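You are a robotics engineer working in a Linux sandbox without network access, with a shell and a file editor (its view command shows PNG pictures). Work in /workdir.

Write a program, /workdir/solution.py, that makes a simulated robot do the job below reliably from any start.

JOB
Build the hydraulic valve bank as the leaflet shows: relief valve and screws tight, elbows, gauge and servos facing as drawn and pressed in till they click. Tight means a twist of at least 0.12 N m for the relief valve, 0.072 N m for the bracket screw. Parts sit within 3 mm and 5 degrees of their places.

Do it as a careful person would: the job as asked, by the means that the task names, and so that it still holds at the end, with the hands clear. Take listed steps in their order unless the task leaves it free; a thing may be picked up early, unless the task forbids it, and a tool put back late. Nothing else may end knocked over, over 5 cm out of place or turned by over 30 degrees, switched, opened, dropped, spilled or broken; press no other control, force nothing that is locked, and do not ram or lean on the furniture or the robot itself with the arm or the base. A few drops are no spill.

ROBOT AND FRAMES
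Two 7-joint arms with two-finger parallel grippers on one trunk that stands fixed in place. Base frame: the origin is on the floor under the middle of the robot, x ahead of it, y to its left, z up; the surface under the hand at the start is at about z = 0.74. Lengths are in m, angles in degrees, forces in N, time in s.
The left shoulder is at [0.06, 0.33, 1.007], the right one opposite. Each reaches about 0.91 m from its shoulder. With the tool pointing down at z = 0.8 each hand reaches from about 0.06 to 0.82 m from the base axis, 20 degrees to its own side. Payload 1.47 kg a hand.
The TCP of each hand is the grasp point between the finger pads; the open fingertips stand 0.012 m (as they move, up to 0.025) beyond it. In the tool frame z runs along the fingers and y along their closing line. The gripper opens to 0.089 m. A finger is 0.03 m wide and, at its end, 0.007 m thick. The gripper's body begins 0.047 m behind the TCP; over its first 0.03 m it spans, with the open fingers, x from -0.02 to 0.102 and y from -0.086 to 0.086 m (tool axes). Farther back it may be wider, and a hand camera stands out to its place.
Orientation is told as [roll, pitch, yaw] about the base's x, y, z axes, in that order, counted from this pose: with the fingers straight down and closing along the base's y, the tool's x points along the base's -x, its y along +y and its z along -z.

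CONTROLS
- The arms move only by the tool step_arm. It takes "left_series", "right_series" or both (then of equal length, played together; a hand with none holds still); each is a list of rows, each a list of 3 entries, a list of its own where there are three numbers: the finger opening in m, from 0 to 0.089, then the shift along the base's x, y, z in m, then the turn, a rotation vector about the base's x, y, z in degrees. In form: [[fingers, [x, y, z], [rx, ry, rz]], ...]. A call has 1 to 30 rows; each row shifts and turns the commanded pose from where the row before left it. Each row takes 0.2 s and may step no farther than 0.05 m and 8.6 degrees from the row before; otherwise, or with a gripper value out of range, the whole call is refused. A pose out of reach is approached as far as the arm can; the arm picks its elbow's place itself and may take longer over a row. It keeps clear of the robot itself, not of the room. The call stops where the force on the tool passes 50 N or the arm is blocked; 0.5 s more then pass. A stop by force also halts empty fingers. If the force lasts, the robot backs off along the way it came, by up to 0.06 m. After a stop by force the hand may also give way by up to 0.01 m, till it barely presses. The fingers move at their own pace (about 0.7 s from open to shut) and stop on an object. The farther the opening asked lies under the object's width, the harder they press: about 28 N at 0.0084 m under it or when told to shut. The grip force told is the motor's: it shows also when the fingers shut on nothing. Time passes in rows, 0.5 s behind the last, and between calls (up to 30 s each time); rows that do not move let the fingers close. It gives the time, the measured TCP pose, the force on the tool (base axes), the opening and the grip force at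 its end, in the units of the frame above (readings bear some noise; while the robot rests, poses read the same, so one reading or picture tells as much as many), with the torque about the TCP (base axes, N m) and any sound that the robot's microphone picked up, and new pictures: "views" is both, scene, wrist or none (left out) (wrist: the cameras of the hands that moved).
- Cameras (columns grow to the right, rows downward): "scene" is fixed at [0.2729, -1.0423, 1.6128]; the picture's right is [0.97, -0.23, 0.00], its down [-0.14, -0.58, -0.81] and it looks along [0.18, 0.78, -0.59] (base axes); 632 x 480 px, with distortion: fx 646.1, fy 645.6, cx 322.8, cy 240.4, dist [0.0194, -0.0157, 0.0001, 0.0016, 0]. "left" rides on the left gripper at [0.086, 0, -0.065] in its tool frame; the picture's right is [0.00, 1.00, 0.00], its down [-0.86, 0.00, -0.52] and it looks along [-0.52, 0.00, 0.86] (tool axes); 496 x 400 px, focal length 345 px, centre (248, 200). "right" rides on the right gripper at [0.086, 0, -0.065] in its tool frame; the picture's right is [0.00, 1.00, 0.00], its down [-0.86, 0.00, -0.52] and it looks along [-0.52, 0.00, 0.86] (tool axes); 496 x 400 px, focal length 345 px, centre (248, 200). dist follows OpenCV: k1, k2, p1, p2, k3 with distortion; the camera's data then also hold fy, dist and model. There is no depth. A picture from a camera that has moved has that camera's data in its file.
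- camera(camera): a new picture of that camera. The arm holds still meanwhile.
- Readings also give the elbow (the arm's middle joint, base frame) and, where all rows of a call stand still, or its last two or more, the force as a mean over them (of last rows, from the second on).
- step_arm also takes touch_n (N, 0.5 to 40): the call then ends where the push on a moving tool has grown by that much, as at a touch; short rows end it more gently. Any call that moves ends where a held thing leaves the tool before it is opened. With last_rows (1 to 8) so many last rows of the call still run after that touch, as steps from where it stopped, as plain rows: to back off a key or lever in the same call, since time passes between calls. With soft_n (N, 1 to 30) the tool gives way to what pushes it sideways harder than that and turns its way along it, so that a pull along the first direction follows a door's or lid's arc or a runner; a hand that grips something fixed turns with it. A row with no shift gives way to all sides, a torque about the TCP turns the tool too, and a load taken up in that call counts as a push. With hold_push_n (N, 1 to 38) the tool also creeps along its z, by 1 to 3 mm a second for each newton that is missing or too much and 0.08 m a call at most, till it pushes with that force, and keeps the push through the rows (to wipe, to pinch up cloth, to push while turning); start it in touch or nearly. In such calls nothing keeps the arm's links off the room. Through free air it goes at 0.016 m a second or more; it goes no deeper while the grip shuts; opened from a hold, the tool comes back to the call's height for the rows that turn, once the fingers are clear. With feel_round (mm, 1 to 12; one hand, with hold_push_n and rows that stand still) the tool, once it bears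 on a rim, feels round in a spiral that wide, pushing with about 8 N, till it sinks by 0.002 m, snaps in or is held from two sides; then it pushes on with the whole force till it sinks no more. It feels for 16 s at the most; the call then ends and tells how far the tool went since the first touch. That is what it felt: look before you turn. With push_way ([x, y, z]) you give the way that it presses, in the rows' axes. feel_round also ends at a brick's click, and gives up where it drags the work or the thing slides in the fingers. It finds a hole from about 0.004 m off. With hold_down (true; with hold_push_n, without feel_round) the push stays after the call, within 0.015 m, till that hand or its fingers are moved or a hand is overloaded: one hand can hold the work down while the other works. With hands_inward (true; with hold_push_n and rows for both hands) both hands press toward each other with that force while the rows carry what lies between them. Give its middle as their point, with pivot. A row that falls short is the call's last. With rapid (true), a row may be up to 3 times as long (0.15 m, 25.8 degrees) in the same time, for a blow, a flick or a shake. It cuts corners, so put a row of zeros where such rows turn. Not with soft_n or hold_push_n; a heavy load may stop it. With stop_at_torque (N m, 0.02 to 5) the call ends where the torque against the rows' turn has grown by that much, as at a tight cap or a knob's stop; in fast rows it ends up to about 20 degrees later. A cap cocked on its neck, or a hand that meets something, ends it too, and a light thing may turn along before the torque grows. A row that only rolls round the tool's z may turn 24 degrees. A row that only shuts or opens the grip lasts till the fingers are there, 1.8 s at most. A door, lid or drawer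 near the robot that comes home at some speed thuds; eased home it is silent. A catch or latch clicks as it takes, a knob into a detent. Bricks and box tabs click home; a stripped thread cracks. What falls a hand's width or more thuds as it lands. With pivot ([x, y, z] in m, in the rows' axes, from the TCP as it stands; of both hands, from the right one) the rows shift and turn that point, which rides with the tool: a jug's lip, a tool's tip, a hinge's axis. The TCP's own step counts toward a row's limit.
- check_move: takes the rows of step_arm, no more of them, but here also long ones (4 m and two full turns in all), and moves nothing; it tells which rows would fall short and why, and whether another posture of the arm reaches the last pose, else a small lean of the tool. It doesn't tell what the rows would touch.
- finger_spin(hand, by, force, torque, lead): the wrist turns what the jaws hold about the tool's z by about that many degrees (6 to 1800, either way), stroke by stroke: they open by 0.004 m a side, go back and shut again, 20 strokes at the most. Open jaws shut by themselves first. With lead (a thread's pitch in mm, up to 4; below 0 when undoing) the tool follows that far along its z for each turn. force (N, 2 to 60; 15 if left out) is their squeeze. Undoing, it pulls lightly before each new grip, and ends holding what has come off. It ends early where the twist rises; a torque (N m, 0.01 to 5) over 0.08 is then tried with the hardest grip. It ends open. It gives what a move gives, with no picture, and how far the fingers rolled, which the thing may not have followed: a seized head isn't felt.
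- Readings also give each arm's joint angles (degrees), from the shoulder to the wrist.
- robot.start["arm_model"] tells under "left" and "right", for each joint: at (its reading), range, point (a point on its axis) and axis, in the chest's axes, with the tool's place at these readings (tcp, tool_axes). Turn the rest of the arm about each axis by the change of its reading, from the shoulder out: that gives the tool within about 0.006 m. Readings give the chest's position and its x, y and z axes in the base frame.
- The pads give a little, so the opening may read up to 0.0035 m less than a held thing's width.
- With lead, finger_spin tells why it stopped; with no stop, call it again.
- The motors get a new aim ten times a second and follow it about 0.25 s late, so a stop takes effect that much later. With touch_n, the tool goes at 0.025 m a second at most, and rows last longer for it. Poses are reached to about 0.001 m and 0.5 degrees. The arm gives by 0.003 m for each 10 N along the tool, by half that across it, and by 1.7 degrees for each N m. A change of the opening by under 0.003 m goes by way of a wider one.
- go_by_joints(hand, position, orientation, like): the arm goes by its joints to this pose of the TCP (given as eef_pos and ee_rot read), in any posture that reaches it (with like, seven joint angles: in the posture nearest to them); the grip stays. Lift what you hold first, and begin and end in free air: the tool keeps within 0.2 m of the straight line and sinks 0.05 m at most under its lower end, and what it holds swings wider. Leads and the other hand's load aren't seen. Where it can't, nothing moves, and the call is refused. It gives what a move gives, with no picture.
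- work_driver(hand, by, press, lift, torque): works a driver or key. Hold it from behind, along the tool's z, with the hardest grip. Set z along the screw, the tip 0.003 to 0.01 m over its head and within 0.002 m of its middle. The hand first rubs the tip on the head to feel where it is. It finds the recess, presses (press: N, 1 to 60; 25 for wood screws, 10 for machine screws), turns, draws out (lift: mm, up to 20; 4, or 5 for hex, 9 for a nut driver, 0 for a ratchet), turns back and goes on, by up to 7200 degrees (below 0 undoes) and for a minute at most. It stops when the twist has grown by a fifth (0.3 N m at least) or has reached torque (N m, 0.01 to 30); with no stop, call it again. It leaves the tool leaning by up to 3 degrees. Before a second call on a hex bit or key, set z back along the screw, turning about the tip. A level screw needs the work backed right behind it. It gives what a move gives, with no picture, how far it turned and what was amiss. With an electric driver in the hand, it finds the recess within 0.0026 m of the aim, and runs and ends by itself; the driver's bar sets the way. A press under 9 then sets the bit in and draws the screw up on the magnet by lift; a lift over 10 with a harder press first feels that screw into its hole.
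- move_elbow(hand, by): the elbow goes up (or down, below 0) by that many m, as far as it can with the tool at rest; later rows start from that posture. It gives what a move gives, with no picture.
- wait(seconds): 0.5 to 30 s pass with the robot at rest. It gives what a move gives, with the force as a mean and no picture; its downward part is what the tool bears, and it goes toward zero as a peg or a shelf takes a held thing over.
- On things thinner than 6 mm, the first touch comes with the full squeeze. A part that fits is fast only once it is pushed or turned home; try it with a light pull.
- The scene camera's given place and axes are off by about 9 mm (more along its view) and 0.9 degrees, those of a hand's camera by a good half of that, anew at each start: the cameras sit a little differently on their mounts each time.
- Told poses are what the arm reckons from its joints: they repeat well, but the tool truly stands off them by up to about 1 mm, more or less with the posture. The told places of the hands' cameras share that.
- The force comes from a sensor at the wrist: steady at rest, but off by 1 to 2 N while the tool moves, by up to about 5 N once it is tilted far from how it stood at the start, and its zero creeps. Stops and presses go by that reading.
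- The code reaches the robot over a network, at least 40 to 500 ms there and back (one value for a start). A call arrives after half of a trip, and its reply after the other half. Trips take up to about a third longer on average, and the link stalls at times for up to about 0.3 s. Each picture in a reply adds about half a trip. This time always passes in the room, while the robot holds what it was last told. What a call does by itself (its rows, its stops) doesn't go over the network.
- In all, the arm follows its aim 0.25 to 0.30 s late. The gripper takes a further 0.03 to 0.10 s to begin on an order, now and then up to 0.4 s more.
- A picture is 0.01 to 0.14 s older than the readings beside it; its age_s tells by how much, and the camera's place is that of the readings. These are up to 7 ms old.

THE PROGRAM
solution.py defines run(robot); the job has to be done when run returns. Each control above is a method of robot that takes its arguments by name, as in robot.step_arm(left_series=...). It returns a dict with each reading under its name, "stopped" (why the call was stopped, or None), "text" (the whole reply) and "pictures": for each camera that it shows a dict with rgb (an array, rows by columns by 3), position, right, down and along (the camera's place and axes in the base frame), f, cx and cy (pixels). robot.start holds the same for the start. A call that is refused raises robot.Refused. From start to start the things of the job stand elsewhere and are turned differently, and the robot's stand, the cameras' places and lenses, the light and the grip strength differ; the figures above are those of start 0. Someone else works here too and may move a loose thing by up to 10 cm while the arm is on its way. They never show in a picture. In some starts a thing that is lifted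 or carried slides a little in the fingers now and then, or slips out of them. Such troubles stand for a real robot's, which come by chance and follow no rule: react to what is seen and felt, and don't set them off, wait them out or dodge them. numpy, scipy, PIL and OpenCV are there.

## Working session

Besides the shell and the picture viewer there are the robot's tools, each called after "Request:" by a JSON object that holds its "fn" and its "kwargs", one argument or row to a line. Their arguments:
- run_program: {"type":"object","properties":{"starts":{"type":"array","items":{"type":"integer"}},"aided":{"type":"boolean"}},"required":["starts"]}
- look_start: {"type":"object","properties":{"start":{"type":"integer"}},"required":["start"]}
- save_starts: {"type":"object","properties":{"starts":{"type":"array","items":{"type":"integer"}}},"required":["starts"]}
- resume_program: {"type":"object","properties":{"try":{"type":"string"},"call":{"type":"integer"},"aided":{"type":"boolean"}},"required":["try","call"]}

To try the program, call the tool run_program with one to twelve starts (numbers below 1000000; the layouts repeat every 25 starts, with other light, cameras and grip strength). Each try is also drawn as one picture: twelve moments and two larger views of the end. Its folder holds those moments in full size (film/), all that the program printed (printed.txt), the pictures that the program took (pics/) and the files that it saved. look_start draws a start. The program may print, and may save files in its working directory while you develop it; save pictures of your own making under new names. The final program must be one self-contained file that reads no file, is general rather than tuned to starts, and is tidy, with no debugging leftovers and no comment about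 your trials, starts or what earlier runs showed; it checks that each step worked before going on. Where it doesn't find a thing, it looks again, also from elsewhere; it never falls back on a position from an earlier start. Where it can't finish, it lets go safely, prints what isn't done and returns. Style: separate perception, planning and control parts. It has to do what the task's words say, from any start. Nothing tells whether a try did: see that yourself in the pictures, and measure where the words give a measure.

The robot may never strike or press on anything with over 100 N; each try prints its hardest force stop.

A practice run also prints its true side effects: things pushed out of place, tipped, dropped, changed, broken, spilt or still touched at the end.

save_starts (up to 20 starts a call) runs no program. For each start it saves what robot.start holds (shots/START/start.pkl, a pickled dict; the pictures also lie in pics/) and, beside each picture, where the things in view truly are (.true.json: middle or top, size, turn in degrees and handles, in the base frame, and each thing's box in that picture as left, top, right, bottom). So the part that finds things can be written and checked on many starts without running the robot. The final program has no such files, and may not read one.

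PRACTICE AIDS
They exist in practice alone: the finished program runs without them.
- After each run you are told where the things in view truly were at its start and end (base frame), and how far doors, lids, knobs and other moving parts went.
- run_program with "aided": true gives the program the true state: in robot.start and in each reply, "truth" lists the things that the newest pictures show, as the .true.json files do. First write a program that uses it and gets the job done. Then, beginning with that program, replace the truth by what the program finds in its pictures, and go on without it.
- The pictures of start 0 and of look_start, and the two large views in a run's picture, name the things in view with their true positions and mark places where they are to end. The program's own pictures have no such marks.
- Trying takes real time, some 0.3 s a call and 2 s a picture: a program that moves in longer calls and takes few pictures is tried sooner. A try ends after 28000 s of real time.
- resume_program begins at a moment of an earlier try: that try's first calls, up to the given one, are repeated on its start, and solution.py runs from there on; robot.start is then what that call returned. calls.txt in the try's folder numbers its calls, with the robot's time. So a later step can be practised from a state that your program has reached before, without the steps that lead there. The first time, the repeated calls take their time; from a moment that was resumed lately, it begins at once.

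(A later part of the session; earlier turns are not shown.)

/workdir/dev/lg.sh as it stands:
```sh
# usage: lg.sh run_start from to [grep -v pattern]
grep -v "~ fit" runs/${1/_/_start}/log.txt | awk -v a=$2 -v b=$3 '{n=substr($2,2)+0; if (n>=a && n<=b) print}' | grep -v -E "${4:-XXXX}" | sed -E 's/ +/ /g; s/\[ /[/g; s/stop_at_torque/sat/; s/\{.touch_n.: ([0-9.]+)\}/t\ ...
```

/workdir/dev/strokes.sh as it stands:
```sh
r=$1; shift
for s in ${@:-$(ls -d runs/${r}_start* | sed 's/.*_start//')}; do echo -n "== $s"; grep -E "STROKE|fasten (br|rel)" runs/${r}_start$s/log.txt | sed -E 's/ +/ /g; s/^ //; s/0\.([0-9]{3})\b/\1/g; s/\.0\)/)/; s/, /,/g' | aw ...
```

Request:
{"fn": "run_program", "kwargs": {
  "starts": [67,50,73,69,72,54,56,62,65,74],
  "aided": true
}}

```text
start 67: the program ran to its end; ended at 1863 s after 954 calls; force stops 0; side effects: none; picture: runs/046_start67/film.png
truly, at the start (base frame, m): valve block middle [0.558, 0.068, 0.767], turned -102.0 degrees; valve spool middle [0.663, 0.327, 0.756], turned -85.0 degrees; shaft coupling middle [0.672, 0.189, 0.748], turned 89.0 degrees; valve spool middle [0.714, 0.157, 0.756], turned -170.0 degrees; shaft coupling middle [0.717, 0.398, 0.748], turned -17.0 degrees; valve spool middle [0.433, 0.105, 0.756], turned -56.0 degrees; shaft coupling middle [0.417, 0.258, 0.748], turned -58.0 degrees; servo plate middle [0.694, 0.052, 0.754], turned -89.0 degrees; valve servo middle [0.595, 0.232, 0.767], turned 71.0 degrees; valve servo middle [0.502, 0.426, 0.747], turned -13.0 degrees; valve servo middle [0.71, 0.265, 0.747], turned -77.0 degrees; red elbow middle [0.469, -0.009, 0.746], turned 47.0 degrees; blue elbow middle [0.592, -0.184, 0.746], turned -128.0 degrees; pressure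 gauge middle [0.714, -0.066, 0.754], turned 83.0 degrees; relief valve middle [0.492, -0.31, 0.754], turned -40.0 degrees; bracket screw middle [0.454, -0.06, 0.748], turned -111.0 degrees
truly, at the end (base frame, m): valve block middle [0.555, 0.064, 0.767], turned -107.0 degrees; valve spool middle [0.554, 0.027, 0.761], turned -49.0 degrees; shaft coupling middle [0.575, 0.095, 0.78], turned 102.0 degrees; valve spool middle [0.564, 0.061, 0.761], turned 39.0 degrees; shaft coupling middle [0.564, 0.061, 0.78], turned -14.0 degrees; valve spool middle [0.575, 0.096, 0.761], turned 107.0 degrees; shaft coupling middle [0.554, 0.027, 0.78], turned 171.0 degrees; servo plate middle [0.572, 0.059, 0.794], turned -107.0 degrees; valve servo middle [0.56, 0.025, 0.802], turned -107.0 degrees; valve servo middle [0.582, 0.093, 0.802], turned -107.0 degrees; valve servo middle [0.571, 0.059, 0.802], turned -107.0 degrees; red elbow middle [0.542, 0.132, 0.766], turned -107.0 degrees; blue elbow middle [0.506, 0.015, 0.766], turned -106.0 degrees; pressure gauge middle [0.534, 0.092, 0.766], turned -107.0 degrees; relief valve middle [0.522, 0.052, 0.767], turned -13.0 degrees; bracket screw middle [0.596, 0.122, 0.794], turned 58.0 degrees
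The valve bank is built.

start 50: the program ran to its end; ended at 2343 s after 1256 calls; force stops 0; side effects: none; picture: runs/046_start50/film.png
truly, at the start (base frame, m): valve block middle [0.564, -0.005, 0.767], turned -96.0 degrees; valve spool middle [0.537, 0.166, 0.756], turned 146.0 degrees; shaft coupling middle [0.725, 0.225, 0.748], turned -162.0 degrees; valve spool middle [0.475, 0.078, 0.756], turned 41.0 degrees; shaft coupling middle [0.476, 0.313, 0.748], turned 82.0 degrees; valve spool middle [0.441, -0.011, 0.756], turned -161.0 degrees; shaft coupling middle [0.729, 0.261, 0.748], turned -128.0 degrees; servo plate middle [0.67, -0.013, 0.754], turned -88.0 degrees; valve servo middle [0.538, 0.255, 0.747], turned 45.0 degrees; valve servo middle [0.608, 0.338, 0.747], turned -63.0 degrees; valve servo middle [0.651, 0.248, 0.758], turned -14.0 degrees; red elbow middle [0.409, -0.084, 0.746], turned 10.0 degrees; blue elbow middle [0.404, -0.342, 0.746], turned -90.0 degrees; pressure gauge middle [0.517, -0.307, 0.754], turned 82.0 degrees; relief valve middle [0.413, -0.196, 0.754], turned -171.0 degrees; bracket screw middle [0.559, -0.317, 0.748], turned -111.0 degrees
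truly, at the end (base frame, m): valve block middle [0.571, -0.02, 0.767], turned -107.0 degrees; valve spool middle [0.57, -0.057, 0.761], turned -5.0 degrees; shaft coupling middle [0.59, 0.012, 0.78], turned -55.0 degrees; valve spool middle [0.59, 0.012, 0.761], turned 174.0 degrees; shaft coupling middle [0.57, -0.056, 0.78], turned 83.0 degrees; valve spool middle [0.58, -0.022, 0.761], turned 105.0 degrees; shaft coupling middle [0.58, -0.022, 0.78], turned 90.0 degrees; servo plate middle [0.67, -0.013, 0.754], turned -88.0 degrees; valve servo middle [0.538, 0.255, 0.747], turned 45.0 degrees; valve servo middle [0.608, 0.338, 0.747], turned -63.0 degrees; valve servo middle [0.651, 0.248, 0.758], turned -14.0 degrees; red elbow middle [0.557, 0.048, 0.766], turned -106.0 degrees; blue elbow middle [0.522, -0.069, 0.766], turned -106.0 degrees; pressure gauge middle [0.55, 0.009, 0.766], turned -115.0 degrees; relief valve middle [0.538, -0.032, 0.767], turned -152.0 degrees; bracket screw middle [0.559, -0.317, 0.748], turned -111.0 degrees
Not done: gauge, servo plate, bracket screw 1, bracket screw 2, servo 1, servo 2, servo 3

start 73: the program ran to its end; ended at 1761 s after 1118 calls; force stops 0; side effects: none; picture: runs/046_start73/film.png
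truly, at the start (base frame, m): valve block middle [0.604, 0.042, 0.767], turned 8.0 degrees; valve spool middle [0.523, 0.12, 0.756], turned -17.0 degrees; shaft coupling middle [0.783, 0.383, 0.748], turned -128.0 degrees; valve spool middle [0.764, 0.267, 0.756], turned 46.0 degrees; shaft coupling middle [0.612, 0.157, 0.748], turned -97.0 degrees; valve spool middle [0.531, 0.173, 0.756], turned -119.0 degrees; shaft coupling middle [0.572, 0.403, 0.748], turned 5.0 degrees; servo plate middle [0.79, 0.045, 0.754], turned -79.0 degrees; valve servo middle [0.639, 0.407, 0.747], turned 150.0 degrees; valve servo middle [0.812, 0.207, 0.747], turned -138.0 degrees; valve servo middle [0.752, 0.331, 0.757], turned -87.0 degrees; red elbow middle [0.622, -0.073, 0.746], turned -4.0 degrees; blue elbow middle [0.515, -0.062, 0.746], turned -120.0 degrees; pressure gauge middle [0.827, -0.073, 0.754], turned -39.0 degrees; relief valve middle [0.591, -0.288, 0.754], turned 46.0 degrees; bracket screw middle [0.521, -0.163, 0.748], turned 120.0 degrees
truly, at the end (base frame, m): valve block middle [0.609, 0.04, 0.767], turned 0.0 degrees; servo plate middle [0.609, 0.057, 0.794], turned 0.0 degrees; valve servo middle [0.573, 0.056, 0.802], turned 0.0 degrees; valve servo middle [0.609, 0.056, 0.802], turned 0.0 degrees; valve servo middle [0.645, 0.056, 0.802], turned 0.0 degrees; red elbow middle [0.548, 0.007, 0.766], turned 0.0 degrees; blue elbow middle [0.67, 0.007, 0.766], turned 0.0 degrees; pressure gauge middle [0.588, 0.011, 0.766], turned 0.0 degrees; relief valve middle [0.63, 0.011, 0.767], turned 44.0 degrees; bracket screw middle [0.676, 0.061, 0.794], turned -122.0 degrees; bracket screw middle [0.542, 0.061, 0.794], turned -56.0 degrees; lifting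 magnet middle [0.57, -0.625, 0.762], turned -90.0 degrees; quick coupler middle [0.571, -0.524, 0.756], turned -100.0 degrees; breaker attachment middle [0.697, -0.596, 0.756], turned -35.0 degrees
The valve bank is built.

start 69: the program ran to its end; ended at 1902 s after 1076 calls; force stops 0; side effects: none; picture: runs/046_start69/film.png
truly, at the start (base frame, m): valve block middle [0.658, 0.013, 0.767], turned 87.0 degrees; valve spool middle [0.783, 0.256, 0.756], turned -22.0 degrees; shaft coupling middle [0.794, 0.158, 0.748], turned -85.0 degrees; valve spool middle [0.505, -0.004, 0.756], turned 109.0 degrees; shaft coupling middle [0.63, 0.153, 0.748], turned 71.0 degrees; valve spool middle [0.526, 0.337, 0.756], turned -5.0 degrees; shaft coupling middle [0.589, -0.056, 0.748], turned 8.0 degrees; servo plate middle [0.806, -0.032, 0.754], turned -99.0 degrees; valve servo middle [0.797, 0.096, 0.747], turned -42.0 degrees; valve servo middle [0.543, 0.057, 0.747], turned 52.0 degrees; valve servo middle [0.568, -0.004, 0.747], turned -168.0 degrees; red elbow middle [0.525, -0.15, 0.746], turned 86.0 degrees; blue elbow middle [0.626, -0.305, 0.746], turned -44.0 degrees; pressure gauge middle [0.511, -0.319, 0.754], turned -135.0 degrees; relief valve middle [0.598, -0.369, 0.754], turned -158.0 degrees; bracket screw middle [0.499, 0.129, 0.748], turned -152.0 degrees
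truly, at the end (base frame, m): valve block middle [0.659, 0.012, 0.767], turned 85.0 degrees; valve spool middle [0.649, 0.013, 0.761], turned -101.0 degrees; shaft coupling middle [0.653, 0.049, 0.78], turned 130.0 degrees; valve spool middle [0.646, -0.023, 0.761], turned 134.0 degrees; shaft coupling middle [0.649, 0.013, 0.78], turned 93.0 degrees; valve spool middle [0.652, 0.049, 0.761], turned -122.0 degrees; shaft coupling middle [0.646, -0.023, 0.78], turned -128.0 degrees; servo plate middle [0.641, 0.014, 0.794], turned 85.0 degrees; valve servo middle [0.639, -0.022, 0.802], turned 85.0 degrees; valve servo middle [0.645, 0.05, 0.802], turned 84.0 degrees; valve servo middle [0.642, 0.014, 0.802], turned 85.0 degrees; blue elbow middle [0.697, 0.07, 0.766], turned 85.0 degrees; bracket screw middle [0.643, 0.081, 0.794], turned 100.0 degrees; bracket screw middle [0.631, -0.053, 0.794], turned -168.0 degrees; quick coupler middle [0.571, -0.574, 0.756], turned -100.0 degrees; lifting magnet middle [0.57, -0.675, 0.762], turned -90.0 degrees
The valve bank is built.

start 72: the program ran to its end; ended at 1711 s after 1109 calls; force stops 0; side effects: none; picture: runs/046_start72/film.png
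truly, at the start (base frame, m): valve block middle [0.554, -0.05, 0.767], turned -90.0 degrees; valve spool middle [0.415, 0.103, 0.756], turned 179.0 degrees; shaft coupling middle [0.422, 0.234, 0.748], turned 137.0 degrees; valve spool middle [0.657, 0.293, 0.756], turned -133.0 degrees; shaft coupling middle [0.58, 0.345, 0.748], turned -155.0 degrees; valve spool middle [0.447, -0.146, 0.756], turned -85.0 degrees; shaft coupling middle [0.75, -0.096, 0.748], turned -155.0 degrees; servo plate middle [0.66, -0.01, 0.754], turned -99.0 degrees; valve servo middle [0.462, 0.052, 0.747], turned -72.0 degrees; valve servo middle [0.539, 0.124, 0.747], turned -34.0 degrees; valve servo middle [0.71, 0.163, 0.747], turned 120.0 degrees; red elbow middle [0.446, -0.358, 0.746], turned 122.0 degrees; blue elbow middle [0.434, -0.345, 0.746], turned -93.0 degrees; pressure gauge middle [0.422, -0.203, 0.754], turned -98.0 degrees; relief valve middle [0.5, -0.429, 0.754], turned 47.0 degrees; bracket screw middle [0.616, -0.134, 0.748], turned 112.0 degrees
truly, at the end (base frame, m): valve block middle [0.553, -0.054, 0.767], turned -94.0 degrees; servo plate middle [0.571, -0.056, 0.794], turned -94.0 degrees; valve servo middle [0.572, -0.02, 0.802], turned -94.0 degrees; valve servo middle [0.57, -0.056, 0.802], turned -93.0 degrees; valve servo middle [0.567, -0.092, 0.802], turned -94.0 degrees; red elbow middle [0.525, 0.009, 0.766], turned -93.0 degrees; pressure gauge middle [0.526, -0.032, 0.766], turned -93.0 degrees; relief valve middle [0.523, -0.073, 0.767], turned 105.0 degrees; bracket screw middle [0.579, 0.011, 0.794], turned -170.0 degrees; quick coupler middle [0.471, -0.624, 0.756], turned -100.0 degrees; lifting magnet middle [0.47, -0.725,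 0.762], turned -90.0 degrees; breaker attachment middle [0.597, -0.696, 0.756], turned -35.0 degrees; fitting block middle [0.482, -0.293, 0.751], turned -87.0 degrees
The valve bank is built.

start 54: the program ran to its end; ended at 1687 s after 1133 calls; force stops 0; side effects: none; picture: runs/046_start54/film.png
truly, at the start (base frame, m): valve block middle [0.666, -0.036, 0.767], turned -91.0 degrees; valve spool middle [0.778, 0.231, 0.756], turned 156.0 degrees; shaft coupling middle [0.58, 0.395, 0.748], turned -47.0 degrees; valve spool middle [0.667, 0.112, 0.756], turned 162.0 degrees; shaft coupling middle [0.832, 0.14, 0.748], turned -171.0 degrees; valve spool middle [0.51, 0.28, 0.756], turned 0.0 degrees; shaft coupling middle [0.714, 0.077, 0.748], turned -100.0 degrees; servo plate middle [0.797, 0.032, 0.754], turned -92.0 degrees; valve servo middle [0.647, 0.351, 0.747], turned -65.0 degrees; valve servo middle [0.512, 0.179, 0.747], turned -172.0 degrees; valve servo middle [0.574, 0.026, 0.747], turned -39.0 degrees; red elbow middle [0.538, -0.074, 0.746], turned -124.0 degrees; blue elbow middle [0.676, -0.274, 0.746], turned -134.0 degrees; pressure gauge middle [0.552, -0.041, 0.754], turned -1.0 degrees; relief valve middle [0.576, -0.34, 0.754], turned -59.0 degrees; bracket screw middle [0.516, 0.094, 0.748], turned 37.0 degrees
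truly, at the end (base frame, m): valve block middle [0.666, -0.036, 0.767], turned -98.0 degrees; valve spool middle [0.68, -0.001, 0.761], turned 161.0 degrees; servo plate middle [0.683, -0.038, 0.794], turned -98.0 degrees; valve servo middle [0.687, -0.002, 0.802], turned -98.0 degrees; valve servo middle [0.682, -0.038, 0.802], turned -98.0 degrees; valve servo middle [0.677, -0.074, 0.802], turned -99.0 degrees; red elbow middle [0.642, 0.029, 0.766], turned -98.0 degrees; blue elbow middle [0.625, -0.092, 0.766], turned -98.0 degrees; pressure gauge middle [0.641, -0.011, 0.766], turned -98.0 degrees; relief valve middle [0.635, -0.053, 0.767], turned -166.0 degrees; bracket screw middle [0.696, 0.028, 0.794], turned -5.0 degrees; quick coupler middle [0.571, -0.574, 0.756], turned -100.0 degrees; lifting magnet middle [0.57, -0.675, 0.762], turned -90.0 degrees; breaker attachment middle [0.697, -0.646, 0.756], turned -35.0 degrees
The valve bank is built.

start 56: the program ran to its end; ended at 1956 s after 1084 calls; force stops 0; side effects: none; picture: runs/046_start56/film.png
truly, at the start (base frame, m): valve block middle [0.65, -0.005, 0.767], turned -78.0 degrees; valve spool middle [0.793, 0.225, 0.756], turned 67.0 degrees; shaft coupling middle [0.579, 0.325, 0.748], turned -83.0 degrees; valve spool middle [0.498, 0.271, 0.756], turned 104.0 degrees; shaft coupling middle [0.519, -0.09, 0.748], turned -74.0 degrees; valve spool middle [0.54, 0.01, 0.756], turned 47.0 degrees; shaft coupling middle [0.603, 0.112, 0.748], turned 145.0 degrees; servo plate middle [0.796, 0.014, 0.754], turned -68.0 degrees; valve servo middle [0.542, 0.097, 0.747], turned -99.0 degrees; valve servo middle [0.642, 0.168, 0.747], turned -136.0 degrees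; valve servo middle [0.707, 0.354, 0.747], turned -92.0 degrees; red elbow middle [0.81, -0.106, 0.746], turned -174.0 degrees; blue elbow middle [0.618, -0.132, 0.746], turned 28.0 degrees; pressure gauge middle [0.539, -0.154, 0.754], turned 123.0 degrees; relief valve middle [0.53, -0.046, 0.754], turned 155.0 degrees; bracket screw middle [0.61, -0.371, 0.748], turned -100.0 degrees
truly, at the end (base frame, m): valve block middle [0.648, -0.002, 0.767], turned -81.0 degrees; servo plate middle [0.666, 0.001, 0.794], turned -81.0 degrees; valve servo middle [0.67, -0.035, 0.802], turned -81.0 degrees; valve servo middle [0.665, 0.001, 0.802], turned -81.0 degrees; valve servo middle [0.659, 0.036, 0.802], turned -81.0 degrees; red elbow middle [0.606, 0.053, 0.766], turned -81.0 degrees; blue elbow middle [0.625, -0.067, 0.766], turned -81.0 degrees; pressure gauge middle [0.617, 0.014, 0.766], turned -82.0 degrees; relief valve middle [0.623, -0.027, 0.767], turned -133.0 degrees; bracket screw middle [0.68, -0.065, 0.794], turned -104.0 degrees; bracket screw middle [0.659, 0.068, 0.794], turned 101.0 degrees; quick coupler middle [0.571, -0.574, 0.756], turned -100.0 degrees; lifting magnet middle [0.57, -0.675, 0.762], turned -90.0 degrees; breaker attachment middle [0.697, -0.646, 0.756], turned -35.0 degrees
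The valve bank is built.

start 62: the program ran to its end; ended at 1705 s after 1108 calls; force stops 0; side effects: none; picture: runs/046_start62/film.png
truly, at the start (base frame, m): valve block middle [0.506, -0.392, 0.767], turned -92.0 degrees; valve spool middle [0.677, -0.127, 0.756], turned -138.0 degrees; shaft coupling middle [0.674, -0.241, 0.748], turned 63.0 degrees; valve spool middle [0.793, -0.252, 0.756], turned 96.0 degrees; shaft coupling middle [0.38, -0.347, 0.748], turned -102.0 degrees; valve spool middle [0.732, -0.458, 0.756], turned -81.0 degrees; shaft coupling middle [0.393, -0.436, 0.748], turned -134.0 degrees; servo plate middle [0.58, -0.51, 0.754], turned -135.0 degrees; valve servo middle [0.877, -0.392, 0.747], turned 157.0 degrees; valve servo middle [0.77, -0.424, 0.747], turned 57.0 degrees; valve servo middle [0.694, -0.407, 0.747], turned -79.0 degrees; red elbow middle [0.597, -0.567, 0.746], turned 140.0 degrees; blue elbow middle [0.279, -0.44, 0.746], turned -77.0 degrees; pressure gauge middle [0.173, -0.617, 0.754], turned -148.0 degrees; relief valve middle [0.505, -0.582, 0.754], turned -85.0 degrees; bracket screw middle [0.414, -0.517, 0.748], turned 47.0 degrees
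truly, at the end (base frame, m): valve block middle [0.503, -0.396, 0.767], turned -100.0 degrees; servo plate middle [0.52, -0.399, 0.794], turned -100.0 degrees; valve servo middle [0.513, -0.435, 0.802], turned -99.0 degrees; valve servo middle [0.525, -0.364, 0.802], turned -99.0 degrees; valve servo middle [0.519, -0.399, 0.802], turned -100.0 degrees; red elbow middle [0.48, -0.331, 0.766], turned -100.0 degrees; blue elbow middle [0.46, -0.451, 0.766], turned -99.0 degrees; pressure gauge middle [0.478, -0.371, 0.766], turned -100.0 degrees; relief valve middle [0.471, -0.412, 0.767], turned -138.0 degrees; bracket screw middle [0.535, -0.334, 0.794], turned 11.0 degrees; bracket screw middle [0.513, -0.466, 0.794], turned 179.0 degrees; electric cross screwdriver middle [0.441, -0.698, 0.899], turned -111.0 degrees; way bar (green end pushed in: it drives in; red: o middle [0.436, -0.695, 0.848], slid to 0.005 (shut -0.005, open 0.005); cross screwdriver middle [0.381, -0.752, 0.841], turned -137.0 degrees; electric cross screwdriver shaft middle [0.441, -0.695, 0.795], turned to -97.5 degrees (shut 0.0, open 360.0); screw block middle [0.361, -0.559, 0.749], turned -135.0 degrees
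truly, parts that move: way bar (green end pushed in: it drives in; red: o slides from -5 (shut) to 5 (open) mm: 5 at the start, 5 to 5 on the way, 5 at the end; electric cross screwdriver shaft turns from 0 (shut) to 360 (open) degrees: -97.5 at the start, -97.5 to -97.5 on the way, -97.5 at the end
The valve bank is built.

start 65: the program ran to its end; ended at 2173 s after 1212 calls; force stops 0; side effects: none; picture: runs/046_start65/film.png
truly, at the start (base frame, m): valve block middle [0.554, 0.0, 0.767], turned -90.0 degrees; valve spool middle [0.399, -0.012, 0.756], turned -32.0 degrees; shaft coupling middle [0.542, 0.323, 0.748], turned -156.0 degrees; valve spool middle [0.412, 0.332, 0.756], turned -84.0 degrees; shaft coupling middle [0.594, -0.119, 0.748], turned -18.0 degrees; valve spool middle [0.475, 0.022, 0.756], turned -144.0 degrees; shaft coupling middle [0.65, 0.101, 0.748], turned -121.0 degrees; servo plate middle [0.677, -0.011, 0.754], turned -82.0 degrees; valve servo middle [0.421, 0.083, 0.747], turned 25.0 degrees; valve servo middle [0.574, 0.113, 0.747], turned -69.0 degrees; valve servo middle [0.551, 0.221, 0.747], turned -49.0 degrees; red elbow middle [0.599, -0.189, 0.746], turned -14.0 degrees; blue elbow middle [0.471, -0.324, 0.746], turned 85.0 degrees; pressure gauge middle [0.398, -0.218, 0.754], turned -154.0 degrees; relief valve middle [0.486, -0.064, 0.754], turned -177.0 degrees; bracket screw middle [0.67, 0.149, 0.748], turned -46.0 degrees
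truly, at the end (base frame, m): valve block middle [0.554, -0.006, 0.767], turned -92.0 degrees; valve spool middle [0.563, -0.006, 0.761], turned -18.0 degrees; shaft coupling middle [0.562, -0.042, 0.78], turned 51.0 degrees; valve spool middle [0.562, -0.042, 0.761], turned 79.0 degrees; shaft coupling middle [0.563, -0.006, 0.78], turned -11.0 degrees; valve spool middle [0.564, 0.03, 0.761], turned -58.0 degrees; shaft coupling middle [0.564, 0.029, 0.78], turned 97.0 degrees; servo plate middle [0.572, -0.007, 0.794], turned -92.0 degrees; valve servo middle [0.569, -0.043, 0.802], turned -92.0 degrees; valve servo middle [0.572, 0.029, 0.802], turned -92.0 degrees; valve servo middle [0.571, -0.007, 0.802], turned -92.0 degrees; red elbow middle [0.523, 0.056, 0.766], turned -92.0 degrees; blue elbow middle [0.519, -0.066, 0.766], turned -92.0 degrees; pressure gauge middle [0.526, 0.016, 0.766], turned -92.0 degrees; relief valve middle [0.525, -0.026, 0.767], turned -149.0 degrees; bracket screw middle [0.578, 0.06, 0.794], turned 111.0 degrees
The valve bank is built.

start 74: the program ran to its end; ended at 566 s after 318 calls; force stops 0; side effects: none; picture: runs/046_start74/film.png
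truly, at the start (base frame, m): valve block middle [0.649, -0.039, 0.767], turned -99.0 degrees; valve spool middle [0.529, 0.181, 0.756], turned -179.0 degrees; shaft coupling middle [0.81, 0.121, 0.748], turned 47.0 degrees; valve spool middle [0.515, 0.232, 0.756], turned -159.0 degrees; shaft coupling middle [0.555, 0.033, 0.748], turned 106.0 degrees; valve spool middle [0.524, -0.036, 0.756], turned -92.0 degrees; shaft coupling middle [0.641, 0.086, 0.748], turned 151.0 degrees; servo plate middle [0.781, 0.014, 0.754], turned -90.0 degrees; valve servo middle [0.58, 0.316, 0.747], turned -72.0 degrees; valve servo middle [0.808, 0.209, 0.747], turned -177.0 degrees; valve servo middle [0.707, 0.315, 0.747], turned 144.0 degrees; red elbow middle [0.521, -0.217, 0.746], turned 154.0 degrees; blue elbow middle [0.547, -0.13, 0.746], turned -34.0 degrees; pressure gauge middle [0.522, -0.341, 0.754], turned -108.0 degrees; relief valve middle [0.609, -0.407, 0.754], turned -59.0 degrees; bracket screw middle [0.522, -0.085, 0.748], turned -34.0 degrees
truly, at the end (base frame, m): valve block middle [0.65, -0.041, 0.767], turned -99.0 degrees; valve spool middle [0.66, -0.042, 0.761], turned -34.0 degrees; shaft coupling middle [0.81, 0.121, 0.748], turned 47.0 degrees; valve spool middle [0.654, -0.078, 0.761], turned 78.0 degrees; shaft coupling middle [0.659, -0.042, 0.78], turned -106.0 degrees; valve spool middle [0.665, -0.007, 0.761], turned 77.0 degrees; shaft coupling middle [0.665, -0.007, 0.78], turned 133.0 degrees; servo plate middle [0.781, 0.014, 0.754], turned -90.0 degrees; valve servo middle [0.58, 0.316, 0.747], turned -72.0 degrees; valve servo middle [0.808, 0.209, 0.747], turned -177.0 degrees; valve servo middle [0.707, 0.315, 0.747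], turned 144.0 degrees; red elbow middle [0.521, -0.217, 0.746], turned 154.0 degrees; blue elbow middle [0.547, -0.13, 0.746], turned -34.0 degrees; pressure gauge middle [0.522, -0.341, 0.754], turned -108.0 degrees; relief valve middle [0.619, -0.057, 0.767], turned -114.0 degrees; bracket screw middle [0.522, -0.085, 0.748], turned -34.0 degrees
Not done: coupling 3, blue elbow, red elbow, gauge, servo plate, bracket screw 1, bracket screw 2, servo 1, servo 2, servo 3
```

```bash
cd /workdir; for s in 67 50 73 69 72 54 56 62 65 74; do echo "== $s"; grep PRINT runs/046_start$s/log.txt | sed -E 's/^ *[0-9.]+ (#[0-9]+) +PRINT /\1 /' | awk '{k=$0; sub(/^#[0-9]+ /,"",k); if(k==p){c++}else{if(c)printf " x%d\n",c+1; else if(NR>1)printf "\n"; printf "%s",substr($0,1,90); c=0}; p=k} END{if(c)printf " x%d",c+1; printf "\n"}' | head -12; done
```

```text
== 67
#241 coupling 2: the fingers met something on their way down
#392 red elbow: the fingers met something on their way down
#951 The valve bank is built.
== 50
#188 spool 3: the part has slipped out of the fingers x2
#278 coupling 1: the part has slipped out of the fingers
#382 blue elbow: the fingers did not shut squarely on the part x2
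#642 gauge: the part can't be turned in its seat x21
#1245 Not done: gauge, servo plate, bracket screw 1, bracket screw 2, servo 1, servo 2, se
== 73
#357 blue elbow: the blue elbow did not go in
#900 servo 3: the servo 3 did not go in x2
#1112 The valve bank is built.
== 69
#1075 The valve bank is built.
== 72
#712 bracket screw 2: the bracket screw is not where it was x2
#932 servo 3: there is no room over the place
#1108 The valve bank is built.
== 54
#69 relief valve: the fingers did not shut squarely on the part
#147 relief valve: the relief valve did not go in
#1131 The valve bank is built.
== 56
#391 red elbow: the part has slipped out of the fingers
#539 servo plate: the part has slipped out of the fingers
#1082 The valve bank is built.
== 62
#419 red elbow: the red elbow did not go in
#1106 The valve bank is built.
== 65
#1211 The valve bank is built.
== 74
#249 coupling 3: there is no way to take hold of the coupling x12
#318 Not done: coupling 3, blue elbow, red elbow, gauge, servo plate, bracket screw 1, bra
```

```bash
cd /workdir; n=$(grep -m1 "fill gauge" runs/046_start50/log.txt | awk '{print substr($2,2)}'); echo $n; W=175 bash dev/lg.sh 046_50 $n 648 "moved|park|travel|HELD kept|follow .*block" | tail -52; echo; W=175 bash dev/lg.sh 046_74 240 256 "moved|park|travel" | head -12
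```

```text
575
1164.7 #595 . step t4 [539.7 18.2 812. ] f [-0.3 -0.1 0.2] tz-0.04 gap27.6 g28.1 j7 -156.8 
1164.7 #596 ~ follow 155 (v596) gauge m0.87 [539.2 18.2 780.7] yaw-100.9 up[0 0 100] e[-0.8 0.2 -0.2] tyaw-106.0 tilt1
1166.7 #597 . step t4 [539.4 18.5 806. ] f [0.1 -0.2 0.1] tz-0.04 gap27.6 g28.1 j7 -156.5 
1166.7 #598 ~ follow 157 (v598) gauge m0.87 [538.7 18.5 774.8] yaw-100.4 up[0 -1 100] e[-0.3 0.5 -0.2] tyaw-105.0 tilt1
1168.5 #599 . step t4 [538.7 17.8 804.7] f [0.1 -0.1 -0.1] tz-0.04 gap27.6 g27.8 j7 -156.5 
1169.6 #600 . step t4 [539.8 17.5 804.6] f [0. -0.1 -0.1] tz-0.03 gap27.6 g27.9 j7 -156.8 
1171.4 #601 . step t3 [539.4 17.6 801.4] f [-0.3 -0.1 0.6] tz-0.03 gap27.6 g27.3 j7 -156.8 stopped in row 5: TOUCH
1173.0 #602 . step t3 [539. 18. 801.1] f [-0.3 -0.1 0.3] tz-0.02 gap27.6 g28.0 j7 -156.8 stopped in row 4: TOUCH
1174.1 #603 . step t4 [541.3 17.8 805. ] f [0.4 0.2 0.3] tz-0.01 gap27.6 g28.5 j7 -156.9 
1175.9 #604 . step t3 [541.4 18.2 802. ] f [0.2 0. 0.7] tz-0.02 gap27.6 g28.2 j7 -156.9 stopped in row 4: TOUCH
1177.3 #605 . step t3 [541.5 18.2 802. ] f [0.3 -0.1 0.4] tz-0.03 gap27.6 g28.4 j7 -156.9 stopped in row 3: TOUCH
1178.3 #606 . step t4 [537.8 20. 804. ] f [-0.3 -0.2 0. ] tz-0.05 gap27.6 g28.1 j7 -156.5 
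1179.9 #607 . step t3 [538.1 19.5 801.8] f [0. -0.6 0.3] tz-0.04 gap27.6 g27.7 j7 -156.5 stopped in row 4: TOUCH
1181.5 #608 . step t3 [538.4 18.9 800.9] f [-0.2 -1.5 0.5] tz-0.05 gap27.6 g27.8 j7 -156.5 stopped in row 4: TOUCH
1182.5 #609 . step t4 [537.5 17.1 804.3] f [0.2 -0.3 -0.2] tz-0.05 gap27.6 g27.6 j7 -156.5 
1184.6 #610 . step t3 [537.8 17.3 800.4] f [0.6 0.2 1.3] tz-0.03 gap27.6 g28.1 j7 -156.6 stopped in row 6: TOUCH
1186.0 #611 . step t3 [538.2 17.9 796.4] f [0.3 -0.3 0. ] tz-0.04 gap27.6 g28.0 j7 -156.6 
1189.0 #613 check gauge
1189.0 #614 ~ seated 160 (v614) gauge m0.95 [538.9 16.7 760.4] yaw-101.4 up[0 0 100] e[0.9 0.7 -1.5] tyaw-107.0 tilt0
1189.0 #614 off [0.3 0. -0. ]
1189.0 #614 = find_placed 6.567 
1189.0 #614 fasten gauge 6.567
1189.0 #614 = last_grip (left [538.9 16.7 796.7] tilt0 q[29 32 5 103 -4 45 18], hold w28 slant0 [0. -0. 36.3], 6.567) 
1194.5 #616 ~ seated 162 (v616) gauge m0.92 [538.4 16.5 761.2] yaw-99.1 up[0 -1 100] e[0.5 0.5 -0.7] tyaw-107.0 tilt0
1194.5 #616 off [0.2 0.7 0.1]
1194.5 #616 = find_placed 6.352 
1197.5 #617 . step t6 [538.9 16.4 813.6] f [-0.1 -0.1 0.1] tz-0.04 gap34.3 g0.0 j7 17.7 
1200.9 #618 . step t4 [538. 16.1 797.7] f [1.1 0.3 2.2] tz-0.01 gap34.3 g0.0 j7 18.3 
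1202.0 #619 . step t4 [537.9 16.2 797.6] f [0.6 0.6 2.8] tz-0.02 gap34.3 g0.1 j7 18.2 
1204.0 #620 . step [538.1 16.4 796.3] f [-2.4 0.9 0.1] tz-0.08 gap27.6 g28.1 j7 17.9 heard: snap
1207.8 #622 . step t6 [539.7 16.5 796.5] f [-0.5 0.9 -0.5] tz-0.08 gap27.6 g28.1 j7 18.1 stopped in row 10: TOUCH
1211.6 #624 . step t6 [539.6 16.6 796.3] f [0.3 0.3 0.2] tz-0.05 gap27.6 g27.7 j7 18.2 stopped in row 10: TOUCH
1215.5 #626 . step t6 [539.6 15.9 796.4] f [-1. 1.1 -0.6] tz-0.06 gap27.6 g28.0 j7 18.3 stopped in row 10: TOUCH
1218.8 #628 . step t6 [539.2 16.1 796.5] f [-1.2 0.5 -0.9] tz-0.06 gap27.6 g28.3 j7 18.4 stopped in row 8: TOUCH
1222.4 #630 . step t6 [539. 16.4 796.5] f [-0.5 -0.1 -0.7] tz-0.06 gap27.6 g28.2 j7 18.4 stopped in row 9: TOUCH
1226.2 #632 . step t6 [540.2 15.7 796.5] f [2.1 -1.1 -1.4] tz-0.06 gap27.6 g27.8 j7 18.4 stopped in row 9: TOUCH
1229.8 #634 . step t6 [539.1 16.5 796.5] f [-1.1 0.6 -0.9] tz-0.07 gap27.6 g27.7 j7 18.4 stopped in row 8: TOUCH
1233.4 #636 . step t6 [539.5 16.2 796.5] f [-0.4 0.1 -1. ] tz-0.06 gap27.6 g27.9 j7 18.4 stopped in row 9: TOUCH
1237.2 #638 . step t6 [539.3 16.8 796.5] f [0. -0.2 -1.2] tz-0.06 gap27.6 g27.2 j7 18.4 stopped in row 9: TOUCH
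1241.0 #640 . step t6 [539.7 15.7 796.5] f [-0.2 0.4 -0.8] tz-0.05 gap27.6 g27.6 j7 18.5 stopped in row 9: TOUCH
1244.8 #642 PRINT gauge: the part can't be turned in its seat
1244.8 #642 check gauge
1244.8 #643 ~ seated 164 (v643) gauge m0.92 [540.2 14.4 760.7] yaw-98.5 up[0 -1 100] e[0.3 0.4 -0.2] tyaw-106.0 tilt0
1244.8 #643 off [0.1 0.9 -0.3]
1244.8 #643 = find_placed 5.997 
1244.8 #643 fasten gauge 5.997
1244.8 #643 = last_grip (left [540.2 14.4 797.3] tilt0 q[29 32 5 102 -4 46 79], hold w28 slant0 [0. 0. 36.3], 5.997) 
1248.1 #645 ~ seated 166 (v645) gauge m0.93 [540.3 14.1 760.7] yaw-103.2 up[0 0 100] e[0.3 0.1 -0.3] tyaw-106.0 tilt0
1248.1 #645 off [0.1 0.6 0. ]
1248.1 #645 = find_placed 5.81 
1251.0 #646 . step t6 [539.9 14.7 812.3] f [0.1 -0.2 0.1] tz-0.04 gap34.0 g0.0 j7 78.5 
1253.5 #647 . step t4 [540.2 14. 797.4] f [0. 0. 0.2] tz-0.03 gap34.0 g0.0 j7 78.6 

 430.8 #240 . step t4 [658.3 -41.1 819.5] f [-0.5 0.1 -0.3] tz0.02 gap14.8 g27.6 j7 -130.3 
 430.8 #241 ~ follow 77 (v241) coupling m0.71 [658.9 -41.1 786.8] yaw126.1 up[-1 -1 100] e[-0.2 0.9 -1. ] tyaw-107.0 tilt0
 430.8 #241 HELD kept ling m0.00 [658.7 -41.3 787.3] yaw126.1 
 430.8 #241 ~ follow 78 (v241) valve block m0.91 [621.7 -35.8 761.2] yaw-99.1 up[0 0 100] e[-0.2 0.7] tyaw-99.0
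 432.8 #242 . step t4 [658.2 -42.1 813.5] f [-0.1 -0.1 0.1] tz0.02 gap14.8 g27.8 j7 -129.6 
 432.8 #243 ~ follow 79 (v243) coupling m0.72 [659.1 -42.2 780.7] yaw125.5 up[-1 -1 100] e[-0.1 0.8 -1.1] tyaw-107.0 tilt0
 432.8 #243 HELD kept ling m0.00 [658.9 -42.4 781.3] yaw125.5 
 432.8 #243 ~ follow 80 (v243) valve block m0.90 [621.7 -36. 761.1] yaw-99.1 up[0 0 100] e[-0.1 0.5] tyaw-99.0
 434.6 #244 . step t4 [659.6 -41.8 811.5] f [-0.2 -0.1 -0.1] tz0.01 gap14.8 g27.8 j7 -130.1 
 435.6 #245 . step t4 [658.1 -41.8 811.2] f [-0.3 -0.5 -0.2] tz0.01 gap14.8 g27.2 j7 -130.4 
 437.7 #246 . step t3 [658.4 -41.6 804. ] f [0.2 0. 1. ] tz0.01 gap14.8 g27.4 j7 -130.3 
 440.9 #248 check coupling 2
```

```bash
cd /workdir; W=175 bash dev/lg.sh 046_50 575 594 "park|travel|HELD kept" | tail -32;  grep -E "^ *(621|623|625)\b" runs/046_start50/calls.txt | cut -c1-300; grep -h "= find_placed" -B3 runs/04[3-6]_start*/log.txt | grep -A3 "seated.*gauge" | grep "find_placed" | awk '{printf "%s ",$5}'
```

```text
1126.0 #575 ~ follow 148 (v575) valve block m0.90 [534. -3. 760.6] yaw-100.6 up[1 -1 100] e[0. -0.2] tyaw-101.0
1126.0 #575 ~ seated 149 (v575) red elbow m0.78 [545.3 57.2 760.4] yaw-100.2 up[0 0 100] e[-0.2 -0. -1.6] tyaw-100.0 tilt0
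1126.0 #575 off [-0.2 -0. 0.2]
1126.0 #575 = find_placed -0.3977 
1126.0 #575 fill gauge
1126.0 #575 examine gauge m0.88 [516.1 -306.2 748.3] yaw82.3 up[0 0 100] e[-0.9 0.8 -0.7] tyaw82.0 tilt0
1135.5 #581 = search (gauge m0.94 [516.9 -307.4 748.8] yaw82.6 up[0 0 100] e[-0.1 -0.4 -0.2] tyaw82.0 tilt0) 
1135.5 #581 fetch gauge m0.94 [516.9 -307.4 748.8] yaw82.6 up[0 0 100] e[-0.1 -0.4 -0.2] tyaw82.0 tilt0 gauge
1135.5 #581 = grasp (left [516.4 -307.3 781.7] tilt25 q[58 74 3 37 -27 56 64], hold w28 slant25 [-13.5 0. 30.1]) 
1142.2 #584 ~ follow 151 (v584) gauge m0.95 [517.6 -307.1 748.7] yaw82.6 up[0 0 100] e[0.6 -0.1 -0.3] tyaw82.0 tilt0
1142.2 #584 moved [0.7 0.3 -0.1] [0. 0.1 -0. ]
1146.2 #585 . step t6 [516.8 -307. 797.9] f [0. -0.2 0.2] tz-0.03 gap34.0 g0.2 j7 62.6 
1148.8 #586 . step t4 [516.9 -307. 781.1] f [0. 0. 0.6] tz-0.03 gap34.0 g0.1 j7 62.8 
1150.0 #587 = squaring 0 
1151.9 #589 ~ follow 152 (v589) gauge m0.79 [516.8 -307.1 794.2] yaw82.8 up[-1 0 100] e[0.8 0. -0.8] tyaw82.0 tilt1
1151.9 #589 moved [-0. 0. -0.2] [-0.7 -0. 0. ]
1151.9 #589 = seating (0, 0.0045) 
1151.9 #589 insert gauge 0 0.0045
1161.7 #594 ~ follow 153 (v594) gauge m0.87 [537.9 17.7 805.4] yaw-100.9 up[-1 -1 100] e[-1.1 0.6 -0.5] tyaw-106.0 tilt1
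1161.7 #594 moved [0.2 -0.1 1.2] [0.1 0. -0. ]
1161.7 #594 ~ follow 154 (v594) valve block m0.92 [534.3 -2.5 760.6] yaw-100.8 up[0 0 100] e[0.3 0.1] tyaw-101.0
621 1205.0 s step_arm
623 1208.9 s step_arm
625 1212.7 s step_arm
-0.1021 -0.6763 -0.308 5.774 6.105 -0.0401 0.5449 0.4698 0.2051 -43.58 -43.55 0.9071 -6.303 -6.34 0.3229 -0.932 -1.207 -0.951 16.3 16.64 -0.1981 0.771 0.9332 1.579 136.2 136.2 31.33 31.2 0.6385 0.6344 0.01807 0.03583 1.192 1.065 1.62 1.318 1.066 1.346 1.259 1.253 1.527 0.2545 0.2722 0.6865 -0.7589 -0.7076 -0.04987 102.2 101.9 9.662 9.909 0.481 -58.61 -58.55 0.7431 0.8202 0.6931 0.7486 -0.4792 -0.6692 -0.3856 6.567 6.352 5.997 5.81 5.845 5.93 6.581 5.538 6.004 6.503 6.689 6.612 6.711 6.456 6.36 6.411 6.105 6.66 6.339 6.654 6.562 6.691 6.529 6.877 7.216 7.657 7.409 7.614 8.462 7.935 8.105 8.013 8.442 8.645 8.88 8.419 8.551 9.042 9.058 8.959 9.39 9.121 89.57 89.17 0.1751 78.73 78.04 0.9274 0.5236 0.4511 0.4416 0.2067 0.3144 0.404 -72.78 -73.04 0.1507 118.9 118.7 20.19 20.49 -0.4792 0.06087 -0.4682 -0.5683 0.2527 0.371 0.1267 
```

```bash
cd /workdir; grep -l "heard: pop\|heard.*pop" runs/0[34]*_start*/log.txt | wc -l; for f in $(grep -l "heard.*pop" runs/04*_start*/log.txt); do echo $f; grep -B3 "heard.*pop" $f | sed -E 's/ +/ /g' | cut -c1-140 | tail -8; done | head -60; grep -c "can't be turned" runs/0[34]*_start*/log.txt | grep -v ":0"
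```

```text
17
runs/041_start11/log.txt
1493.3 #888 . step {'touch_n': 6} [ 604.6 -115.7 843. ] f [ 0.2 -0.1 -0.1] tz0.0 gap36.0 g0.1 j7 134.6 
1495.8 #889 . step {'touch_n': 4} [ 606. -116.3 826.3] f [ 0.4 -0.3 -0.2] tz0.0 gap36.0 g0.0 j7 135.3 
1496.7 #890 . step {'touch_n': 4} [ 605.7 -115.1 826.4] f [ 0.5 -0.3 -0.3] tz-0.01 gap36.0 g0.1 j7 135.0 
1499.5 #892 . step [ 605.4 -115.8 872.4] f [ 0.4 0.2 -0.6] tz-0.01 gap29.9 g27.9 j7 135.0 heard: pop
runs/041_start15/log.txt
1823.8 #995 . step {'touch_n': 6} [565. -1.8 844.5] f [-0.1 -0.8 1.9] tz0.02 gap36.0 g0.1 j7 -54.9 
1826.4 #996 . step {'touch_n': 4} [564.4 -2.7 828. ] f [-0.3 -0.3 1.4] tz0.01 gap36.0 g0.1 j7 -54.5 
1828.4 #997 . step [564.1 -2.8 827.9] f [1.1 0.9 1.5] tz0.01 gap30.0 g27.9 j7 -54.6 heard: pop
--
1855.5 #1013 moved [-0. 0.7 0.1] [-0. 0.3 0.6]
1859.3 #1014 . step {'touch_n': 6} [565.2 -1.7 843.4] f [ 0. -0.5 1.7] tz0.02 gap36.0 g0.0 j7 -55.2 
1862.1 #1015 . step {'touch_n': 4} [564.5 -1.5 826.8] f [-0.2 -0.5 1.5] tz0.02 gap36.0 g0.0 j7 -55.1 
1865.2 #1017 . step [564.3 -1.1 871.9] f [-0.2 -0.1 1. ] tz0.0 gap30.0 g27.7 j7 -55.3 heard: pop
runs/041_start23/log.txt
1491.2 #907 . step {'touch_n': 6} [640.2 59.3 841.1] f [ 0.2 -0.1 -0.4] tz0.01 gap36.0 g0.1 j7 32.2 
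1493.5 #908 . step {'touch_n': 4} [639.7 58.6 826.5] f [ 0.4 0.1 -0.1] tz0.0 gap36.0 g0.1 j7 32.0 heard: snap
1497.6 #910 . step {'touch_n': 14} [639.8 58.5 826.7] f [ 0. 0.6 -0.1] tz0.0 gap30.1 g20.9 j7 32.0 heard: pop|stopped in row 11 (left hand):
--
1731.0 #1067 . step {'touch_n': 6} [569.8 49.8 842.2] f [ 0. -0.1 -0.2] tz0.0 gap36.0 g0.0 j7 36.5 
1733.4 #1068 . step {'touch_n': 4} [570.1 49.4 827.1] f [-0.1 -0.2 1.7] tz0.0 gap36.0 g0.1 j7 36.7 
1734.3 #1069 . step {'touch_n': 4} [569.8 49.7 826.1] f [ 0.3 -0.8 2.5] tz0.0 gap36.5 g1.3 j7 37.2 heard: snap
1738.1 #1071 . step {'touch_n': 14} [569.1 50.9 826.7] f [-0.2 0.1 0.9] tz0.0 gap30.1 g20.7 j7 37.1 heard: pop|stopped in row 10 (left hand)
runs/041_start24/log.txt
1727.0 #1121 . step {'touch_n': 6} [656.6 -79.4 841.8] f [-0.2 0.7 -1.4] tz-0.03 gap36.0 g0.0 j7 -55.4 
1729.4 #1122 . step {'touch_n': 4} [656.9 -80.8 826.4] f [-0.7 0.6 1.2] tz-0.04 gap36.0 g0.3 j7 -55.9 heard: snap
1730.2 #1123 . step {'touch_n': 4} [656.7 -80.8 826.2] f [ 0.7 -0.1 2. ] tz-0.01 gap36.0 g0.2 j7 -55.3 
1733.8 #1125 . step {'touch_n': 14} [656.2 -80.5 826.7] f [-0.9 0.6 -0.3] tz-0.02 gap30.0 g28.0 j7 -55.4 heard: pop|stopped in row 10 (right
runs/041_start4/log.txt
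1737.8 #998 = find_placed -0.4575 
1741.1 #999 . step {'touch_n': 6} [679.6 -39.7 841.1] f [ 0.8 -0.2 1.2] tz0.0 gap35.9 g0.1 j7 -63.6 
1744.1 #1000 . step {'touch_n': 4} [680.2 -38.6 825.7] f [ 0.6 -0.1 1.4] tz0.0 gap35.9 g0.0 j7 -63.6 heard: snap|stopped in row 9 (right han
1748.6 #1002 . step {'touch_n': 14} [680.1 -38.7 825.8] f [ 0.3 -0.2 1.6] tz0.01 gap29.9 g27.8 j7 -63.1 heard: pop|stopped in row 12 (right 
runs/043_start13/log.txt
 913.9 #450 = find_placed 56.52 
 917.1 #451 . step {'touch_n': 6} [566.5 -51.2 812.5] f [-0.4 -0.7 1.2] tz-0.01 gap18.9 g0.1 j7 -25.9 
 919.9 #452 . step {'touch_n': 4} [566.5 -50.8 796.2] f [-1.6 -0.2 1.1] tz-0.01 gap18.9 g0.0 j7 -25.5 
 922.6 #454 . step [565.9 -50.8 799.7] f [-0.9 -0.5 0.9] tz0.0 gap12.0 g26.5 j7 -25.5 heard: pop
runs/043_start14/log.txt
1741.5 #976 . step {'touch_n': 4} [536.6 50.3 838.1] f [0.3 0.2 0. ] tz0.0 gap30.0 g27.0 j7 -70.7 
1744.0 #977 . step {'touch_n': 3} [536.2 49.3 828.8] f [ 0.8 -1.7 -0.9] tz-0.06 gap30.0 g28.1 j7 -69.6 heard: snap|stopped in row 8 (left ha
1745.2 #978 . step [536.8 50.5 829.6] f [0.4 0.1 0.4] tz0.01 gap35.9 g0.0 j7 -69.4 heard: pop
--
1755.3 #983 . step {'touch_n': 6} [551.2 63. 841.6] f [ 0.5 0. -0.4] tz0.0 gap35.9 g0.0 j7 76.0 
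1758.0 #984 . step {'touch_n': 4} [550.4 62.9 825.7] f [ 0.4 0.3 -0.5] tz0.01 gap35.9 g0.0 j7 76.1 
1759.2 #985 . step [549.8 63. 826.3] f [-2. 1.1 0.9] tz0.02 gap30.0 g27.8 j7 76.1 heard: snap
1762.1 #986 . step {'touch_n': 14} [551. 62.3 825.9] f [ 0.6 0.1 -0.6] tz0.0 gap30.0 g28.1 j7 76.1 heard: pop|stopped in row 10 (left hand):
runs/043_start6/log.txt
 822.6 #489 . step {'touch_n': 4} [614.3 47.7 796.2] f [ 0. 0.4 -0.3] tz0.01 gap18.7 g0.1 j7 38.1 
 823.5 #490 . step {'touch_n': 4} [612.9 47.7 797.3] f [-0.2 0.6 -0.3] tz0.01 gap18.7 g0.1 j7 38.1 
 827.7 #492 . step {'touch_n': 14} [613.2 48. 796.1] f [-0.3 0.4 0.5] tz-0.06 gap12.0 g25.1 j7 37.9 heard: snap|stopped in row 12 (left hand
 828.8 #493 . step [613.1 48.1 795.8] f [-0.1 0.4 0.3] tz0.02 gap19.2 g0.0 j7 37.6 heard: pop
runs/045_start18/log.txt
 635.5 #403 . step {'touch_n': 4} [ 573.4 -187.5 796.3] f [ 0. 0.2 -0.1] tz0.03 gap18.7 g0.1 j7 17.5 
 636.4 #404 . step {'touch_n': 4} [ 571.8 -187.7 794.9] f [ 0.1 0.5 -0.3] tz0.02 gap18.7 g0.2 j7 17.5 
 640.2 #406 . step {'touch_n': 14} [ 572.7 -187.5 795.2] f [-0.3 0.4 0.2] tz0.05 gap11.9 g27.9 j7 17.4 stopped in row 11 (right hand): TOUCH
 641.6 #407 . step [ 571.7 -186.9 795. ] f [-0.2 0.3 -0.4] tz0.02 gap18.7 g0.1 j7 18.0 heard: pop
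runs/045_start26/log.txt
1493.7 #923 . step {'touch_n': 3} [617.6 -83. 834.4] f [-0.2 -1.4 1. ] tz0.03 gap29.9 g27.6 j7 -50.4 stopped in row 3 (right hand): TOUCH; t
1494.7 #924 . step {'touch_n': 4} [616.6 -83.9 837.7] f [-0.2 -0.1 0. ] tz0.0 gap29.9 g27.9 j7 -50.4 
runs/046_start50/log.txt:21
```

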